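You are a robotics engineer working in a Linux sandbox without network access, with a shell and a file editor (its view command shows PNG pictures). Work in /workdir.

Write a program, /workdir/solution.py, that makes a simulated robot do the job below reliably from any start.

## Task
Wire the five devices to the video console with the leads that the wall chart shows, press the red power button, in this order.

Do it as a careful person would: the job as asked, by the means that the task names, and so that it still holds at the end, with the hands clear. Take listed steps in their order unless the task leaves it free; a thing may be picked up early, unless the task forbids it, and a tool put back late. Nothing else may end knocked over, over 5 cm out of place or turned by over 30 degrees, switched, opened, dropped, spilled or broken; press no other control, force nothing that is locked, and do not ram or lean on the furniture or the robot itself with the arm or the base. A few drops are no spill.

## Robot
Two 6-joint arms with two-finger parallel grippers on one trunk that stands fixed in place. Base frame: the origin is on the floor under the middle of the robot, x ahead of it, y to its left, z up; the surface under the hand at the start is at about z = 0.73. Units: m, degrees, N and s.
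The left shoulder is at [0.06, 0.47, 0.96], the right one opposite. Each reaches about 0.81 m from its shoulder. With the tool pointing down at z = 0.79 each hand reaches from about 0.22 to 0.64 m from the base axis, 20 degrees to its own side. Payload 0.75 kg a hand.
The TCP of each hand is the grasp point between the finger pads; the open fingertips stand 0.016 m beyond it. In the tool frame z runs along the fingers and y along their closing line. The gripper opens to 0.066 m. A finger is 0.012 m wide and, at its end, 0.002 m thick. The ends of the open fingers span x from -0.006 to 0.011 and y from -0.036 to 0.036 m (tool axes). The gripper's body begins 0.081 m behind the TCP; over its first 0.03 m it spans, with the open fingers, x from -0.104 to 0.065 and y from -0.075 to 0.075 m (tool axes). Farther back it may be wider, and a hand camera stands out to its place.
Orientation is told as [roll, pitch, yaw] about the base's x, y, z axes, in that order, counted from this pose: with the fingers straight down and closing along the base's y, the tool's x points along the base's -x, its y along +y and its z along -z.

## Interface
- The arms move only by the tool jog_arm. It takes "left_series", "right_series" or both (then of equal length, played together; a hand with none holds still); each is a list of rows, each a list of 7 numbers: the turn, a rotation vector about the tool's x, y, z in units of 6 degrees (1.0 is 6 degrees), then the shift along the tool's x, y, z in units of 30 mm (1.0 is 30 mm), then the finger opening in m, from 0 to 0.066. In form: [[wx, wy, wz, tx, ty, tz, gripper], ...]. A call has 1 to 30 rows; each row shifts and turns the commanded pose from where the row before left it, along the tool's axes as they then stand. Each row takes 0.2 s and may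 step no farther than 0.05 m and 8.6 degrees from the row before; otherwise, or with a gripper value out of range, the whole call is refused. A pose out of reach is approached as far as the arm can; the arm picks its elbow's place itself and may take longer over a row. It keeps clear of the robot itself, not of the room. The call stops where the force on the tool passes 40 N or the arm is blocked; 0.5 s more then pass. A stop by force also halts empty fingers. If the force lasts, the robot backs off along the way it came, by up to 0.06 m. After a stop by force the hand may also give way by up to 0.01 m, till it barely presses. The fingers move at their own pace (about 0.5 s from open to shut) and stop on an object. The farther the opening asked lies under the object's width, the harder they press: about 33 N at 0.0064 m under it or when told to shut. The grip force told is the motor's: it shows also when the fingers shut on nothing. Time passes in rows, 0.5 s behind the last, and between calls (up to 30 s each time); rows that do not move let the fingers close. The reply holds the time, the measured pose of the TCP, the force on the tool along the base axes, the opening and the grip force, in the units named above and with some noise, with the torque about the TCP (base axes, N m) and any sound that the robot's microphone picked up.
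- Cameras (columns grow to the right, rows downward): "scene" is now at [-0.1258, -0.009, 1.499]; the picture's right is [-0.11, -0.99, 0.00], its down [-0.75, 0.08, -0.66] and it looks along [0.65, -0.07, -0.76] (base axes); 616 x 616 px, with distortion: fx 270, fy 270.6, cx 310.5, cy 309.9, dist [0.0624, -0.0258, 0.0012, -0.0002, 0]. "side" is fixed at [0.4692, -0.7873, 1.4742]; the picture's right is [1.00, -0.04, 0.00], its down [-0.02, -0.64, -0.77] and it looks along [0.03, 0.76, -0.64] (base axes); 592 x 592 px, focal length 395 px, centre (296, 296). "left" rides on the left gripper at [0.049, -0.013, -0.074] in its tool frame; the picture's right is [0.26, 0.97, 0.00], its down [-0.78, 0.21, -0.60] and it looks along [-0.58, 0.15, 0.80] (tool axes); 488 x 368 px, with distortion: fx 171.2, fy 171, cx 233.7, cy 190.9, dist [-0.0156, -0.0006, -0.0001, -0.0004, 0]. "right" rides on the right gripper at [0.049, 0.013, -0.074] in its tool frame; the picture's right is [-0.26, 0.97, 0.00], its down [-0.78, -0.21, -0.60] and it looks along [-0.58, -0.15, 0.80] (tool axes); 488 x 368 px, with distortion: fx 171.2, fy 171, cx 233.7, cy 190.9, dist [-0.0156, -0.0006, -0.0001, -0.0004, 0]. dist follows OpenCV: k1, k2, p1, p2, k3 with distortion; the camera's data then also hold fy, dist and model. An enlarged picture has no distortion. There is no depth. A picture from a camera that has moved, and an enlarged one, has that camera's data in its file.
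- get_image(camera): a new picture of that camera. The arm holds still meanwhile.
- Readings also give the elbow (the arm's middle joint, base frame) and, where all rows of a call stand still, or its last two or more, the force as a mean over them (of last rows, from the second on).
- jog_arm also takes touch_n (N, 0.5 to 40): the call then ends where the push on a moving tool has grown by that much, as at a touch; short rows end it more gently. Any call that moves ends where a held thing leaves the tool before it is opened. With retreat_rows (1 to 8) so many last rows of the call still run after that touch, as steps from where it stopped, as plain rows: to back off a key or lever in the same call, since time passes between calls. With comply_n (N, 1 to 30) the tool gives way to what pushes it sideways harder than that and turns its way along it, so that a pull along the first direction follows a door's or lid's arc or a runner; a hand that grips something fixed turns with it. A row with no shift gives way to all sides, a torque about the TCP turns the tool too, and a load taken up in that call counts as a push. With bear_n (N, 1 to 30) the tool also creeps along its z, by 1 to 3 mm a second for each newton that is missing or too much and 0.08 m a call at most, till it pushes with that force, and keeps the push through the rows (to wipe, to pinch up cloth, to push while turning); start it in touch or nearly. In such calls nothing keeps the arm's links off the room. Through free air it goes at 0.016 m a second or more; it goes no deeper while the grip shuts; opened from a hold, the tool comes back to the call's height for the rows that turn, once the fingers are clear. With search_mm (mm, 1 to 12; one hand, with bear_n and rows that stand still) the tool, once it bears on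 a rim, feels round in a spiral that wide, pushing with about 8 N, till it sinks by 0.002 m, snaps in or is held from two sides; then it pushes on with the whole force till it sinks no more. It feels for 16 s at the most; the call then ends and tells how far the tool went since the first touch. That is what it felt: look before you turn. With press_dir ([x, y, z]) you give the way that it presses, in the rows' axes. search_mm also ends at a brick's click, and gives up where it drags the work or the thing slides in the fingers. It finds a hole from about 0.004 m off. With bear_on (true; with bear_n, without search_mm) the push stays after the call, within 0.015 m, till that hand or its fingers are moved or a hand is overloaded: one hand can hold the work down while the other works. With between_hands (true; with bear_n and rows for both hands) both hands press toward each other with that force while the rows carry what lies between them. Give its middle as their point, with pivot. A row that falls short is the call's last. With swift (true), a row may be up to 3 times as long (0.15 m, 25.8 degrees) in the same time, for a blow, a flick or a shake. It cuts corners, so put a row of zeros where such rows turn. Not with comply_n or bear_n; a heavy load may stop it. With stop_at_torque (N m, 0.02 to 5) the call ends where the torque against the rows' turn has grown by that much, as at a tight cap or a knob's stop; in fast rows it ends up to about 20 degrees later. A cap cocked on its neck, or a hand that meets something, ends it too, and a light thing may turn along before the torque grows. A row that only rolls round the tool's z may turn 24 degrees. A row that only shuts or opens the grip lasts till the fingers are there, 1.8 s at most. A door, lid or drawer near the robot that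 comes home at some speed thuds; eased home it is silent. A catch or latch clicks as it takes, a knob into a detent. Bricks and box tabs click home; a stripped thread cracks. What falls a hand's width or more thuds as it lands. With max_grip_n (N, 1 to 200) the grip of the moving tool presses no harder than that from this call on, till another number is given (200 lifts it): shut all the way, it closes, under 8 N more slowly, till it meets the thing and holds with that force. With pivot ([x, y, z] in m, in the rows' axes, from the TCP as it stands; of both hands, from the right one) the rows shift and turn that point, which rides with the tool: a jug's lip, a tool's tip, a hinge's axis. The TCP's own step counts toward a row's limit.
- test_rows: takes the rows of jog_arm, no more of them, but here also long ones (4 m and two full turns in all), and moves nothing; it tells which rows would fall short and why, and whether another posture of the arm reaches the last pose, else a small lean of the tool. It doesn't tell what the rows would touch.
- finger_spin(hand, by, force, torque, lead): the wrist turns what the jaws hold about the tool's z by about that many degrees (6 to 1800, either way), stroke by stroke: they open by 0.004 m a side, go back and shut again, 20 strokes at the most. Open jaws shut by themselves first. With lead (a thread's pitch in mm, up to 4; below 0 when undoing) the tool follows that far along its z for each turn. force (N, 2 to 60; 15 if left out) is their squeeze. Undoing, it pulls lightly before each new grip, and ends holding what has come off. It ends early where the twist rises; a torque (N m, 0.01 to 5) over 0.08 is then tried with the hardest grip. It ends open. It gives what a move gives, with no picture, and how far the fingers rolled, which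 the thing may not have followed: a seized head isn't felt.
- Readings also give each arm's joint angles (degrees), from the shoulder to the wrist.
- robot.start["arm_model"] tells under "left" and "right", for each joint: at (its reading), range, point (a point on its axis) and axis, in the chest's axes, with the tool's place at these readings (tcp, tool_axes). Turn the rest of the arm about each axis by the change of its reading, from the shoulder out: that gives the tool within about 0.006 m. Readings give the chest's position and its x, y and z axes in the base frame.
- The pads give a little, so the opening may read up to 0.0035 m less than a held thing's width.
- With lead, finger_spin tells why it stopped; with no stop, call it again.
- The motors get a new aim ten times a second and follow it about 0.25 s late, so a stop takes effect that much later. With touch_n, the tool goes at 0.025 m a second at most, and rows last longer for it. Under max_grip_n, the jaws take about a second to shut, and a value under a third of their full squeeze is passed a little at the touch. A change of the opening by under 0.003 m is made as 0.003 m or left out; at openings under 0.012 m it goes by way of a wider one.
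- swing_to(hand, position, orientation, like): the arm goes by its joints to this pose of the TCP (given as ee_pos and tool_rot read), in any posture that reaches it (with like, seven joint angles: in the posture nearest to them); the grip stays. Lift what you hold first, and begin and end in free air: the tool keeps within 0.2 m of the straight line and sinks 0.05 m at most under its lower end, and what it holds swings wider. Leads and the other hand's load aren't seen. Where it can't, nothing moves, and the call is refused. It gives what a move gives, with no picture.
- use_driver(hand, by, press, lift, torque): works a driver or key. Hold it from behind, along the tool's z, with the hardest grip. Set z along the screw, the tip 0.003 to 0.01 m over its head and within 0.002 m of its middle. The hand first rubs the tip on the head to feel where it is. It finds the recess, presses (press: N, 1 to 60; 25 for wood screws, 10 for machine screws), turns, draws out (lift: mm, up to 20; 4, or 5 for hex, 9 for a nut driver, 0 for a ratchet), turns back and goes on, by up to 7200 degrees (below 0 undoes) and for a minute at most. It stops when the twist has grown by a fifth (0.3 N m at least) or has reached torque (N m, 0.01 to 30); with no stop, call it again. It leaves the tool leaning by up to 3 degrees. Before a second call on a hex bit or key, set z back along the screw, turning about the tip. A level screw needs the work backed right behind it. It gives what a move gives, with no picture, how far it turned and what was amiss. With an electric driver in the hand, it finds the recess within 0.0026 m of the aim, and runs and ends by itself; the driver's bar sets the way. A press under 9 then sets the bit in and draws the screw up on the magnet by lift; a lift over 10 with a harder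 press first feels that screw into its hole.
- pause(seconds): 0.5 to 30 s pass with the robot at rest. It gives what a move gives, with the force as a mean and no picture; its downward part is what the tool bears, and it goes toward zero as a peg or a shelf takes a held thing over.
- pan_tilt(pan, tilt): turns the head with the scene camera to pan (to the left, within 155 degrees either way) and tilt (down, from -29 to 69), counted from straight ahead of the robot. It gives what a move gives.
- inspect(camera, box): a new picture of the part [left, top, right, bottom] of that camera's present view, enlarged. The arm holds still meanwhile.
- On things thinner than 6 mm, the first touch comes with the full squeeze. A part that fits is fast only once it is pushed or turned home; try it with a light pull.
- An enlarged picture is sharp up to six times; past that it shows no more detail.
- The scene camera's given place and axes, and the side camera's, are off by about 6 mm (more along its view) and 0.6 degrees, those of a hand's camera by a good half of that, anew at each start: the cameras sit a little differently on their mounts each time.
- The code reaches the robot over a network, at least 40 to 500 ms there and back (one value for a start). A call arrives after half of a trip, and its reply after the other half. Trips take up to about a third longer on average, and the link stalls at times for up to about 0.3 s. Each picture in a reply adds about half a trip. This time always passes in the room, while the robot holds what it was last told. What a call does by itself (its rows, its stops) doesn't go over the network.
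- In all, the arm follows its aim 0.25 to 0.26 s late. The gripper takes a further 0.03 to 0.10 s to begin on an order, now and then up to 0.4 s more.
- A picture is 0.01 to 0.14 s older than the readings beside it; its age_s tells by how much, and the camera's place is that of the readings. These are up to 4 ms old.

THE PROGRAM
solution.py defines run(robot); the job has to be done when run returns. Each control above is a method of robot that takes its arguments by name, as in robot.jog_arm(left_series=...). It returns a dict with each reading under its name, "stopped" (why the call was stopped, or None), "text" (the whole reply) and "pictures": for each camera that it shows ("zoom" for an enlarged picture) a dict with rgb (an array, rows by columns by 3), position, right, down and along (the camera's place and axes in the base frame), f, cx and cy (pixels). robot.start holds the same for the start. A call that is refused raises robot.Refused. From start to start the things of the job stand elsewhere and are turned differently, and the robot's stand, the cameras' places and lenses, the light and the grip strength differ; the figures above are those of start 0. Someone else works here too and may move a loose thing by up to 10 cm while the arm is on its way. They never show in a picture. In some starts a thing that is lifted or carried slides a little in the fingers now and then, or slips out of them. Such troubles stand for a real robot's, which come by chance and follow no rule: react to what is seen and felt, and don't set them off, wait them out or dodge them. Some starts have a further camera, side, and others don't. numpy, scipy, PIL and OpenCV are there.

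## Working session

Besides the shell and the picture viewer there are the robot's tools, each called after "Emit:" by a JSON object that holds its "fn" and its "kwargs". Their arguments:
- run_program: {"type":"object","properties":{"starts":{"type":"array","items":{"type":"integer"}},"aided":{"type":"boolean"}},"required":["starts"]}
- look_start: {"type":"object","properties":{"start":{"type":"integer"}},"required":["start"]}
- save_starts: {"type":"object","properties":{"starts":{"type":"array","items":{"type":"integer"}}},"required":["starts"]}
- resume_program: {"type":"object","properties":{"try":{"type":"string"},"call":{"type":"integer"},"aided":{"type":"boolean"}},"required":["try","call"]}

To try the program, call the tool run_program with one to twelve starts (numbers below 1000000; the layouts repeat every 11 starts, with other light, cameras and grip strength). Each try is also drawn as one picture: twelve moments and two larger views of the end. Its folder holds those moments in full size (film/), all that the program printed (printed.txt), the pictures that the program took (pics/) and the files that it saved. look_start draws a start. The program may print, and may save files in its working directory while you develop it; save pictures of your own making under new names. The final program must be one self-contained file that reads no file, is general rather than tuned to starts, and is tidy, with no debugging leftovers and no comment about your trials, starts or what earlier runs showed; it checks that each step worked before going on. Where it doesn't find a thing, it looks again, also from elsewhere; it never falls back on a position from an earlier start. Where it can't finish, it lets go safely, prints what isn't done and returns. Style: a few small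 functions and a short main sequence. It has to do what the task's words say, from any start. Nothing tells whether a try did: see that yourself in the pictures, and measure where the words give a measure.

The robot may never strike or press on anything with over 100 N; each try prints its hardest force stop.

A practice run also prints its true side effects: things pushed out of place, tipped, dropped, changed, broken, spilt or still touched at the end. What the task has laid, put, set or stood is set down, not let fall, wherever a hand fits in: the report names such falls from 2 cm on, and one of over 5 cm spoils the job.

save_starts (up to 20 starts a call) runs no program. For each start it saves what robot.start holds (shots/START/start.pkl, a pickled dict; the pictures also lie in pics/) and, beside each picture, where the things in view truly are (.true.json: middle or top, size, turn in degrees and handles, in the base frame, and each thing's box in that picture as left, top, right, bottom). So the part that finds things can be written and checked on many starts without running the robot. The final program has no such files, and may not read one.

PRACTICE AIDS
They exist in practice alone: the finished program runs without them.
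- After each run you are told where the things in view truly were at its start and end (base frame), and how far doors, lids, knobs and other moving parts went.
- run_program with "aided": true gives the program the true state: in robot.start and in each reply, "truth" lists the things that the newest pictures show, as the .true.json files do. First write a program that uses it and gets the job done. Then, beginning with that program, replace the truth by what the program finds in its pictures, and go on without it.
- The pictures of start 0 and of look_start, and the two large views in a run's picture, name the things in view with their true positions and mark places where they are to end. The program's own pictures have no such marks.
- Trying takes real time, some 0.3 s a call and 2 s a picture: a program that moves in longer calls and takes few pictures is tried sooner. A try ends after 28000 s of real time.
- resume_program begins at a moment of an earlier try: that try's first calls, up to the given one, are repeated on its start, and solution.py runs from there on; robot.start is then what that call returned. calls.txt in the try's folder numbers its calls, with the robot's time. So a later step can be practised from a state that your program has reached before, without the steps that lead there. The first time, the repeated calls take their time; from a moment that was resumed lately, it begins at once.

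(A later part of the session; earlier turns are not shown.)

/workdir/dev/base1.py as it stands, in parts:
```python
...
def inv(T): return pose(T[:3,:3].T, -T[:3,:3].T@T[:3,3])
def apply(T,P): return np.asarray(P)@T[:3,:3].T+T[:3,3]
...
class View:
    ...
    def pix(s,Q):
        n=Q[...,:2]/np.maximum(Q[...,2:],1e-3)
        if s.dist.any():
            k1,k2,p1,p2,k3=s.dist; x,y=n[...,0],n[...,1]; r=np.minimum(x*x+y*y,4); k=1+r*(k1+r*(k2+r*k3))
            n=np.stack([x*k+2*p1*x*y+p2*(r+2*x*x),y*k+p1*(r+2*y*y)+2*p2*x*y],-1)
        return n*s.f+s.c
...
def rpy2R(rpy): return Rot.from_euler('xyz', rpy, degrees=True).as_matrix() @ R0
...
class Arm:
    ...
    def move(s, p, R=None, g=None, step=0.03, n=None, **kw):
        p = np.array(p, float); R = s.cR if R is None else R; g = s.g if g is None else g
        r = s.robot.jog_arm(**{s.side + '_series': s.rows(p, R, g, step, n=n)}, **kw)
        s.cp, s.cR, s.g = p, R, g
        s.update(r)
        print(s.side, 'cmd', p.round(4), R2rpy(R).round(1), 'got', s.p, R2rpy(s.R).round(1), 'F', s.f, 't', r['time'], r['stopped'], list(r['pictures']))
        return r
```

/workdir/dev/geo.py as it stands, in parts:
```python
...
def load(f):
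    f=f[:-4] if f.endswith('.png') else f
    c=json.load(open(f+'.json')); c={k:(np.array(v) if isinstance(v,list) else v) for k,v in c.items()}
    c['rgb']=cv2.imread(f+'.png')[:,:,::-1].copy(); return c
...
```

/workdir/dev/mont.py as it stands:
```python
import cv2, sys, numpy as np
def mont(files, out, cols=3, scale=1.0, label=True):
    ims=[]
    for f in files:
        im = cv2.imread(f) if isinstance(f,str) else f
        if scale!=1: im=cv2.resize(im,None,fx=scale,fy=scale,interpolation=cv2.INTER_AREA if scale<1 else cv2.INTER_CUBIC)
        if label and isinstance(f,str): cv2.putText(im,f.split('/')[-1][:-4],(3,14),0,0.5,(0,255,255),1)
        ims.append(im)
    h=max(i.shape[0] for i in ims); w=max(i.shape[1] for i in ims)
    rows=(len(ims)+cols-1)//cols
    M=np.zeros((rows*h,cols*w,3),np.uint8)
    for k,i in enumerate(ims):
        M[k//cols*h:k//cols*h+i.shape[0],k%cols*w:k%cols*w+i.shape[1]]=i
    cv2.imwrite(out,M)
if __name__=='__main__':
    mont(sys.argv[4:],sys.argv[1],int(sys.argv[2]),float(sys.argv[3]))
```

View /workdir/tmp/a.png

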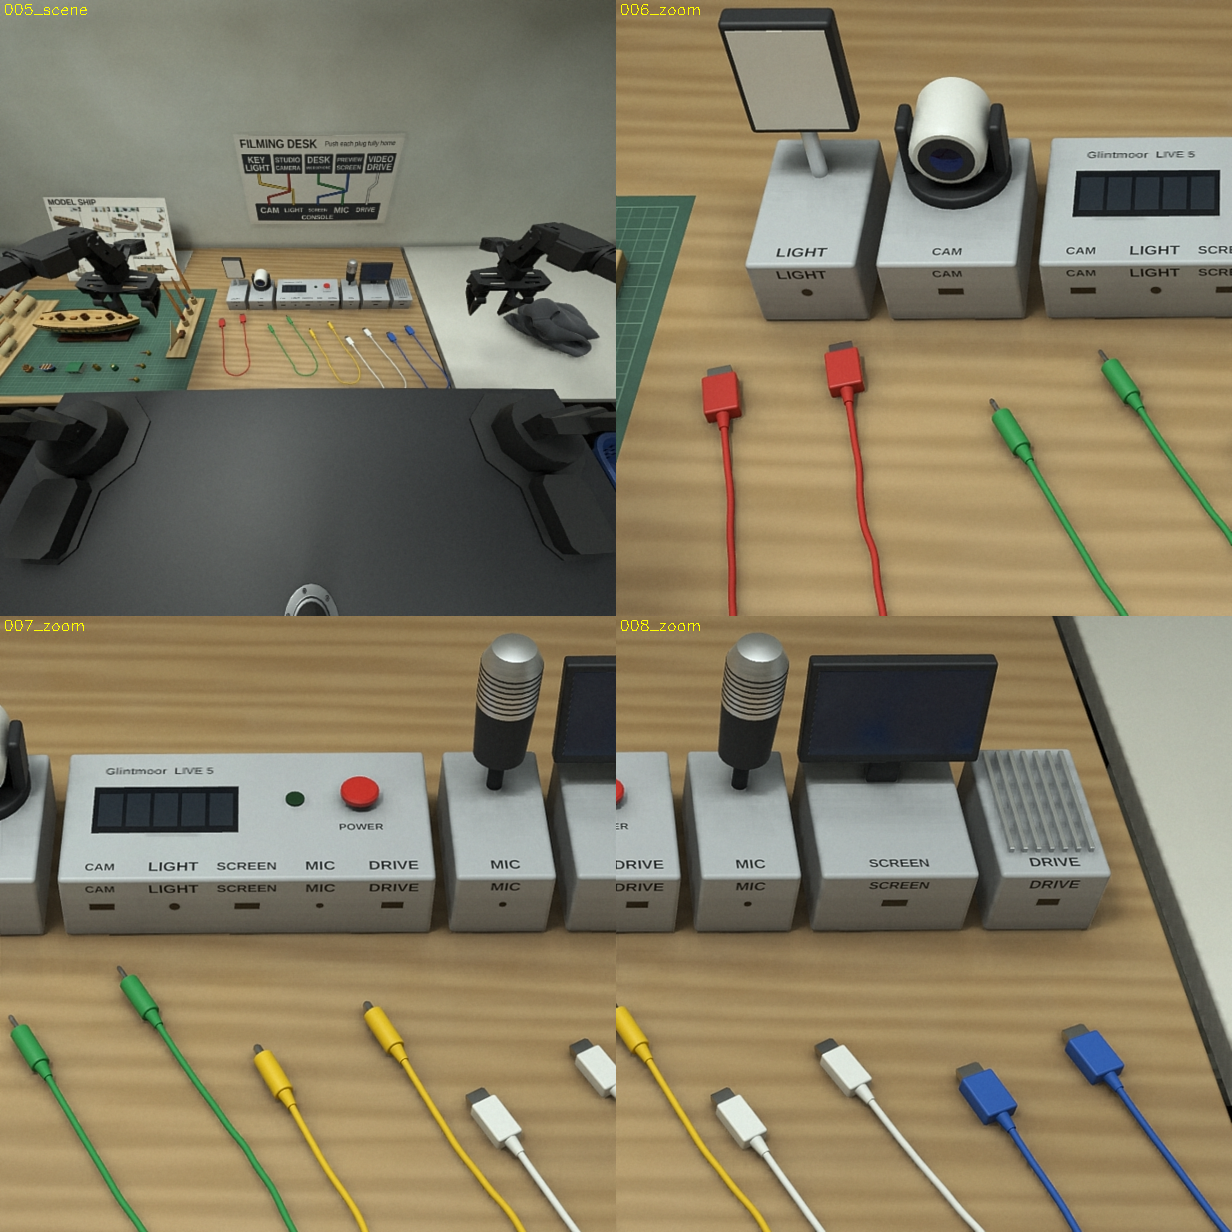

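```bash
cd /workdir; python3 dev/mont.py tmp/a.png 3 .9 runs/003_start0/pics/{004_left,006_left,008_zoom,017_left,018_zoom,019_zoom,021_left,022_zoom,023_zoom}.png; cat runs/003_start0/calls.txt | cut -c1-220; cat runs/003_start0/printed.txt | cut -c1-250 | head -60
```

```text
1 2.2 s jog_arm
2 5.1 s jog_arm
3 5.2 s get_image
4 6.5 s jog_arm
5 6.6 s get_image
6 7.5 s jog_arm
7 7.6 s inspect
8 9.4 s jog_arm
9 9.6 s inspect
10 9.8 s inspect
11 10.6 s jog_arm
12 12.1 s jog_arm
13 12.2 s inspect
14 13.3 s jog_arm
15 13.4 s get_image
16 13.6 s inspect
17 13.8 s inspect
18 15.1 s jog_arm
19 15.2 s get_image
20 15.4 s inspect
21 15.6 s inspect
22 15.8 s inspect
23 15.9 s inspect
right cmd [ 0.3  -0.42  1.  ] [0. 0. 0.] got [ 0.3    -0.4148  0.9992] [0.2 0.3 0. ] F [1.1 0.1 0.6] t 2.2 None []
left cmd [0.4728 0.2351 0.868 ] [  0. -30.  15.] got [0.472  0.2307 0.8701] [ -0.7 -29.6  15.1] F [ 0.5 -0.8  0.7] t 5.1 None []
left cmd [0.4728 0.2351 0.788 ] [  0. -30.  15.] got [0.4734 0.2301 0.793 ] [ -1.1 -30.   15.6] F [ 0.2 -0.1  0.4] t 6.5 None []
left cmd [0.4728 0.2351 0.763 ] [  0. -30.  15.] got [0.4724 0.2313 0.7664] [ -0.8 -29.8  15.6] F [-0.3  0.2  0.3] t 7.5 None []
left cmd [0.4728 0.2351 0.733 ] [  0. -30.  15.] got [0.4712 0.2322 0.7489] [ -0.4 -29.8  15.4] F [-1.3  0.7  5.4] t 9.4 stopped in row 2 (left hand): the force on the tool changed by as much as was asked; the commanded pose now lies on the row's lin
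time: 9.4
left_ee_pos: [0.4712, 0.2322, 0.7489]
left_tool_rot: [-0.4, -29.8, 15.4]
left_force: [-1.3, 0.7, 5.4]
left_ft_torque: [-0.12, -0.05, -0.04]
left_grip_width: 0.0448
left_grip_force: 0.1
left_joint angles: [39.8, 37.5, 0.0, 105.5, -54.0, 29.9, 101.2]
left_elbow: [0.237, 0.3229, 1.1619]
right_ee_pos: [0.2996, -0.4155, 0.9984]
right_tool_rot: [0.3, 0.3, 0.0]
right_force: [1.1, -0.1, -0.1]
right_ft_torque: [-0.03, 0.01, 0.01]
right_grip_width: 0.0659
right_grip_force: 0.1
right_joint angles: [12.5, -20.0, 0.0, 122.3, 0.3, 77.9, 12.4]
right_elbow: [0.0151, -0.4799, 1.262]
left joints allow a turn about the tool's z of: [270.0, -70.0]
chest position: [-0.0002, 0.0, 0.9599]
chest axes: [[1.0, 0.0, 0.0001], [0.0, 1.0, 0.0], [-0.0001, 0.0, 1.0]]
head pan, tilt: [-6.3, 49.1]
stopped in row 2 (left hand): the force on the tool changed by as much as was asked; the commanded pose now lies on the row's line, as far along as the tool got
left cmd [0.4712 0.2322 0.7509] [ -0.4 -29.8  15.4] got [0.4712 0.2323 0.749 ] [ -0.4 -29.6  15.4] F [1.2 0.8 1.9] t 10.6 None []
left cmd [0.4712 0.2322 0.7509] [ -0.4 -29.8  15.4] got [0.4705 0.2324 0.7489] [ -0.1 -29.4  15.4] F [-0.7  0.7 -0.6] t 12.1 None []
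time: 12.1
left_ee_pos: [0.4705, 0.2324, 0.7489]
left_tool_rot: [-0.1, -29.4, 15.4]
left_force: [-0.7, 0.7, -0.6]
left_mean force: [-0.13, 0.15, 0.53]
left_ft_torque: [-0.04, 0.03, 0.02]
left_grip_width: 0.0189
left_grip_force: 32.8
left_joint angles: [39.8, 37.5, 0.0, 105.3, -52.9, 30.2, 100.2]
left_elbow: [0.236, 0.3231, 1.1619]
right_ee_pos: [0.2995, -0.4155, 0.9983]
right_tool_rot: [0.3, 0.3, 0.0]
right_force: [0.2, 0.5, -0.1]
right_mean force: [0.45, 0.02, 0.5]
right_ft_torque: [-0.02, 0.01, -0.01]
right_grip_width: 0.0659
right_grip_force: 0.1
right_joint angles: [12.5, -20.0, 0.0, 122.3, 0.3, 77.9, 12.4]
right_elbow: [0.0151, -0.4799, 1.262]
left joints allow a turn about the tool's z of: [270.0, -70.0]
chest position: [-0.0001, 0.0, 0.9599]
chest axes: [[1.0, 0.0, 0.0], [0.0, 1.0, 0.0], [0.0, 0.0, 1.0]]
head pan, tilt: [-6.3, 49.1]
left cmd [0.4712 0.2322 0.7809] [ -0.4 -29.8  15.4] got [0.4712 0.232  0.7731] [  0.2 -29.3  15.1] F [-0.1 -1.6 -1.8] t 13.3 None []
left cmd [0.479  0.178  0.7674] [  0. -30.   0.] got [0.4799 0.1849 0.7692] [  0.1 -29.9   0.5] F [-2.5  1.2  0.7] t 15.1 None []
```

View /workdir/tmp/a.png

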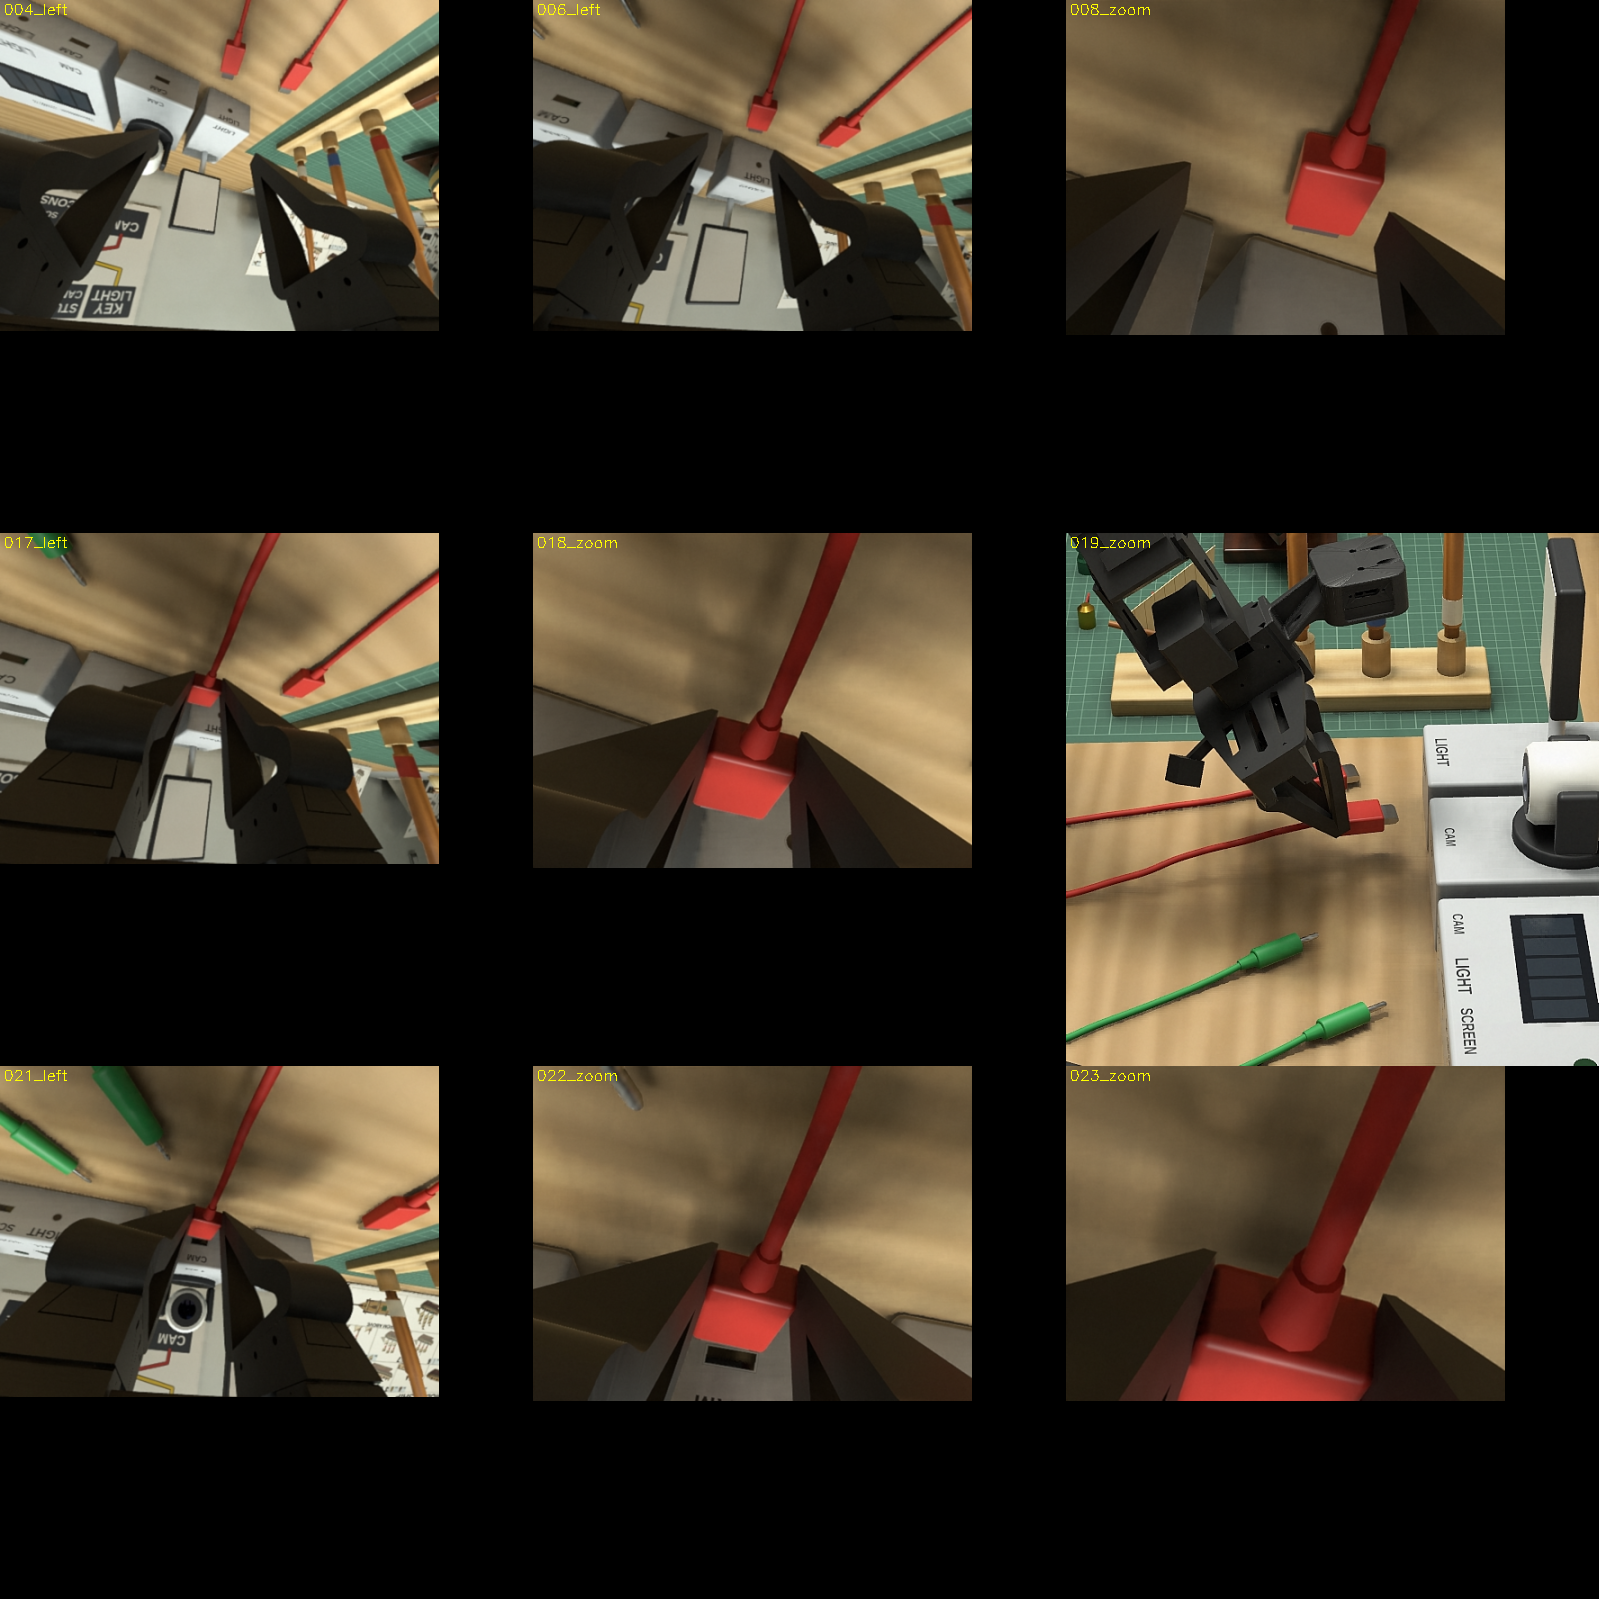

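```bash
cd /workdir; cat runs/003_start0/pics/021_left.json; echo; cat runs/003_start0/pics/022_zoom.json; echo; cat runs/004_start0/pics/005_scene.json; echo; cat runs/004_start0/pics/006_zoom.json; echo; python3 - <<'E'
import pickle,json,numpy as np
for s in range(11):
    d=pickle.load(open(f'shots/{s}/start.pkl','rb'))
    t=json.load(open(f'shots/{s}/pics/000_scene.true.json'))['things']
    print(s,[x['centre'] for x in t if 'button' in x['name']],d['left_ee_pos'],d['right_ee_pos'],d['chest position'],d['head pan, tilt'],list(d['pictures']),d['pictures']['scene']['position'])
print(d.keys()); print(d['arm_model']['left'])
E
```

```text
{"position": [0.4016, 0.171, 0.8085], "right": [-0.2296, 0.9649, -0.1269], "down": [0.3736, 0.2078, 0.904], "along": [0.8988, 0.1601, -0.4082], "f": 171.2, "cx": 233.7, "cy": 190.9, "fy": 171.0, "dist": [-0.0156, -0.0006, -0.0001, -0.0004, 0], "model": "radial", "age_s": 0.025}
{"position": [0.4018, 0.1708, 0.8085], "right": [-0.2298, 0.9648, -0.1274], "down": [0.3735, 0.2083, 0.904], "along": [0.8988, 0.1601, -0.4082], "f": 517.4, "cx": 255.0, "cy": 311.1, "age_s": 0.026}
{"position": [-0.1261, 0.0001, 1.4978], "right": [0.0002, -1.0, 0.0], "down": [-0.765, -0.0002, -0.644], "along": [0.644, 0.0001, -0.765], "f": 270.0, "cx": 310.5, "cy": 309.9, "fy": 270.6, "dist": [0.0624, -0.0258, 0.0012, -0.0002, 0], "model": "radial", "age_s": 0.02}
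{"position": [-0.1261, 0.0001, 1.4978], "right": [0.0002, -1.0, 0.0], "down": [-0.765, -0.0002, -0.644], "along": [0.644, 0.0001, -0.765], "f": 1606.7, "cx": 629.5, "cy": 319.5, "age_s": 0.044}
0 [[0.591, -0.063, 0.789]] [0.2804, 0.0726, 1.0764] [0.3602, -0.2112, 1.0482] [-0.0001, 0.0, 0.9599] [-6.3, 49.1] ['scene', 'right', 'left', 'side'] [-0.1258 -0.009   1.499 ]
1 [[0.591, -0.063, 0.789]] [0.3236, 0.1423, 0.9963] [0.2626, -0.1211, 1.0798] [-0.0, -0.0, 0.9601] [-13.1, 56.7] ['scene', 'right', 'left', 'side'] [-0.1354 -0.0166  1.4886]
2 [[0.591, -0.063, 0.789]] [0.3289, 0.1301, 1.022] [0.4025, -0.2146, 1.002] [-0.0, -0.0001, 0.96] [-6.4, 59.7] ['scene', 'right', 'left', 'side'] [-0.1375 -0.0077  1.4848]
3 [[0.591, -0.063, 0.789]] [0.2771, 0.0843, 1.0501] [0.4151, -0.2233, 1.0001] [-0.0, -0.0, 0.9602] [-10.5, 63.2] ['scene', 'right', 'left', 'side'] [-0.1425 -0.012   1.4808]
4 [[0.591, -0.063, 0.789]] [0.3309, 0.1241, 1.0056] [0.321, -0.146, 0.9994] [-0.0001, 0.0, 0.96] [-14.3, 58.9] ['scene', 'right', 'left', 'side'] [-0.1383 -0.0175  1.4859]
5 [[0.591, -0.013, 0.789]] [0.3842, 0.1623, 0.9784] [0.3295, -0.127, 1.0253] [0.0, 0.0001, 0.96] [-2.3, 59.0] ['scene', 'right', 'left', 'side'] [-0.1363 -0.0029  1.4857]
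6 [[0.591, -0.063, 0.789]] [0.3379, 0.103, 1.0302] [0.4497, -0.2897, 0.9984] [-0.0002, 0.0001, 0.9601] [-8.3, 48.2] ['scene', 'right', 'left', 'side'] [-0.1253 -0.0119  1.5002]
7 [[0.591, -0.013, 0.789]] [0.3254, 0.1384, 1.0389] [0.3276, -0.1315, 1.0102] [-0.0001, 0.0001, 0.96] [0.2, 48.2] ['scene', 'right', 'left', 'side'] [-1.2450e-01  4.0000e-04  1.5003e+00]
8 [[0.591, -0.113, 0.789]] [0.2808, 0.069, 1.0649] [0.4137, -0.269, 0.9798] [-0.0, -0.0001, 0.9599] [-16.3, 62.2] ['scene', 'right', 'left', 'side'] [-0.1428 -0.0187  1.4819]
9 [[0.591, -0.063, 0.789]] [0.3402, 0.0952, 1.0192] [0.3658, -0.2003, 0.9887] [-0.0, -0.0002, 0.9601] [-0.3, 59.2] ['scene', 'right', 'left', 'side'] [-1.3640e-01 -3.0000e-04  1.4855e+00]
10 [[0.591, -0.063, 0.789]] [0.265, 0.1182, 1.087] [0.2631, -0.1204, 1.0793] [-0.0001, -0.0001, 0.9599] [3.3, 57.7] ['scene', 'right', 'left', 'side'] [-0.1348  0.0042  1.4874]
dict_keys(['stopped', 'text', 'time', 'left_ee_pos', 'left_tool_rot', 'left_force', 'left_ft_torque', 'left_grip_width', 'left_grip_force', 'left_joint angles', 'left_elbow', 'right_ee_pos', 'right_tool_rot', 'right_force', 'right_ft_torque', 'right_grip_width', 'right_grip_force', 'right_joint angles', 'right_elbow', 'chest position', 'chest axes', 'head pan, tilt', 'pictures', 'arm_model'])
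{'at': [59.78, 10.71, 0.0, 71.02, 0.02, 99.39, 59.57], 'range': [[-175.0, 175.0], [-104.0, 70.0], [0.0, 0.0], [2.0, 178.0], [-175.0, 175.0], [-105.0, 126.0], [-175.0, 175.0]], 'point': [[0.06, 0.47, -0.048], [0.06, 0.47, 0.0], [0.06, 0.47, 0.0], [0.1175, 0.3713, 0.2837], [0.2171, 0.2002, 0.3125], [0.2669, 0.1147, 0.3268], [0.2659, 0.1165, 0.2221]], 'axis': [[0.0, 0.0, -1.0], [0.8641, 0.5033, 0.0], [0.0, 0.0, 0.0], [0.8641, 0.5033, 0.0], [-0.4981, 0.8551, -0.1438], [0.8641, 0.5033, -0.0003], [0.0102, -0.0168, 0.9998]], 'slides': [False, False, False, False, False, False, False], 'tcp': [0.265, 0.1181, 0.1271], 'tool_axes': [[-1.0, 0.0029, 0.0094], [0.003, 0.9999, 0.0167], [-0.0094, 0.0168, -0.9998]]}
```

```bash
cd /workdir; cat dev/base1.py > solution.py; cat >> solution.py <<'E'

def run(robot):
    L,Rr=Arm(robot,'left'),Arm(robot,'right')
    out={'start':robot.start}
    L.move([.33,.41,1.03],rpy2R([0,-30,0])); Rr.move([.33,-.41,1.03],rpy2R([0,-30,0]))
    out['r']=robot.pan_tilt(pan=0,tilt=45)
    r=robot.get_image(camera='scene'); out['scene']=r; v=View(r['pictures']['scene'])
    def zoom(P):
        uv=v.pix(apply(inv(v.T),np.array(P))); lo,hi=uv.min(0),uv.max(0); c=(lo+hi)/2; h=(hi-lo).max()/2
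        return robot.inspect(camera='scene',box=[int(x) for x in np.r_[c-h,c+h]])
    out['all']=zoom([[.2,.45,.73],[.2,-.45,.73],[.65,0,.8]])
    out['left']=zoom([[.2,.42,.73],[.2,-.02,.73],[.65,0,.8]])
    out['right']=zoom([[.2,.02,.73],[.2,-.46,.73],[.65,0,.8]])
    out['hl']=robot.get_image(camera='left'); out['hr']=robot.get_image(camera='right')
    pickle.dump(out,open('survey.pkl','wb'))
E
head -c 600 solution.py; grep -n "^import\|^from" solution.py
```

```text
import numpy as np, cv2
from scipy.spatial.transform import Rotation as Rot
def pose(R=np.eye(3), p=(0,0,0)):
    T=np.eye(4); T[:3,:3]=R; T[:3,3]=p; return T
def inv(T): return pose(T[:3,:3].T, -T[:3,:3].T@T[:3,3])
def apply(T,P): return np.asarray(P)@T[:3,:3].T+T[:3,3]
def twist(x): return pose(Rot.from_rotvec(x[3:]).as_matrix(), x[:3])
def untwist(T): return np.r_[T[:3,3],Rot.from_matrix(T[:3,:3]).as_rotvec()]
class View:
    def __init__(s,pic):
        s.rgb=np.asarray(pic['rgb'],np.float32)
        s.f=np.array([pic['f'],pic.get('fy',pic['f'])]); s.c=np.array([pic['cx'],pic['cy']])-0.5
 1:import numpy as np, cv2
2:from scipy.spatial.transform import Rotation as Rot
48:import numpy as np, cv2, pickle, time
50:from scipy.spatial.transform import Rotation as Rot
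```

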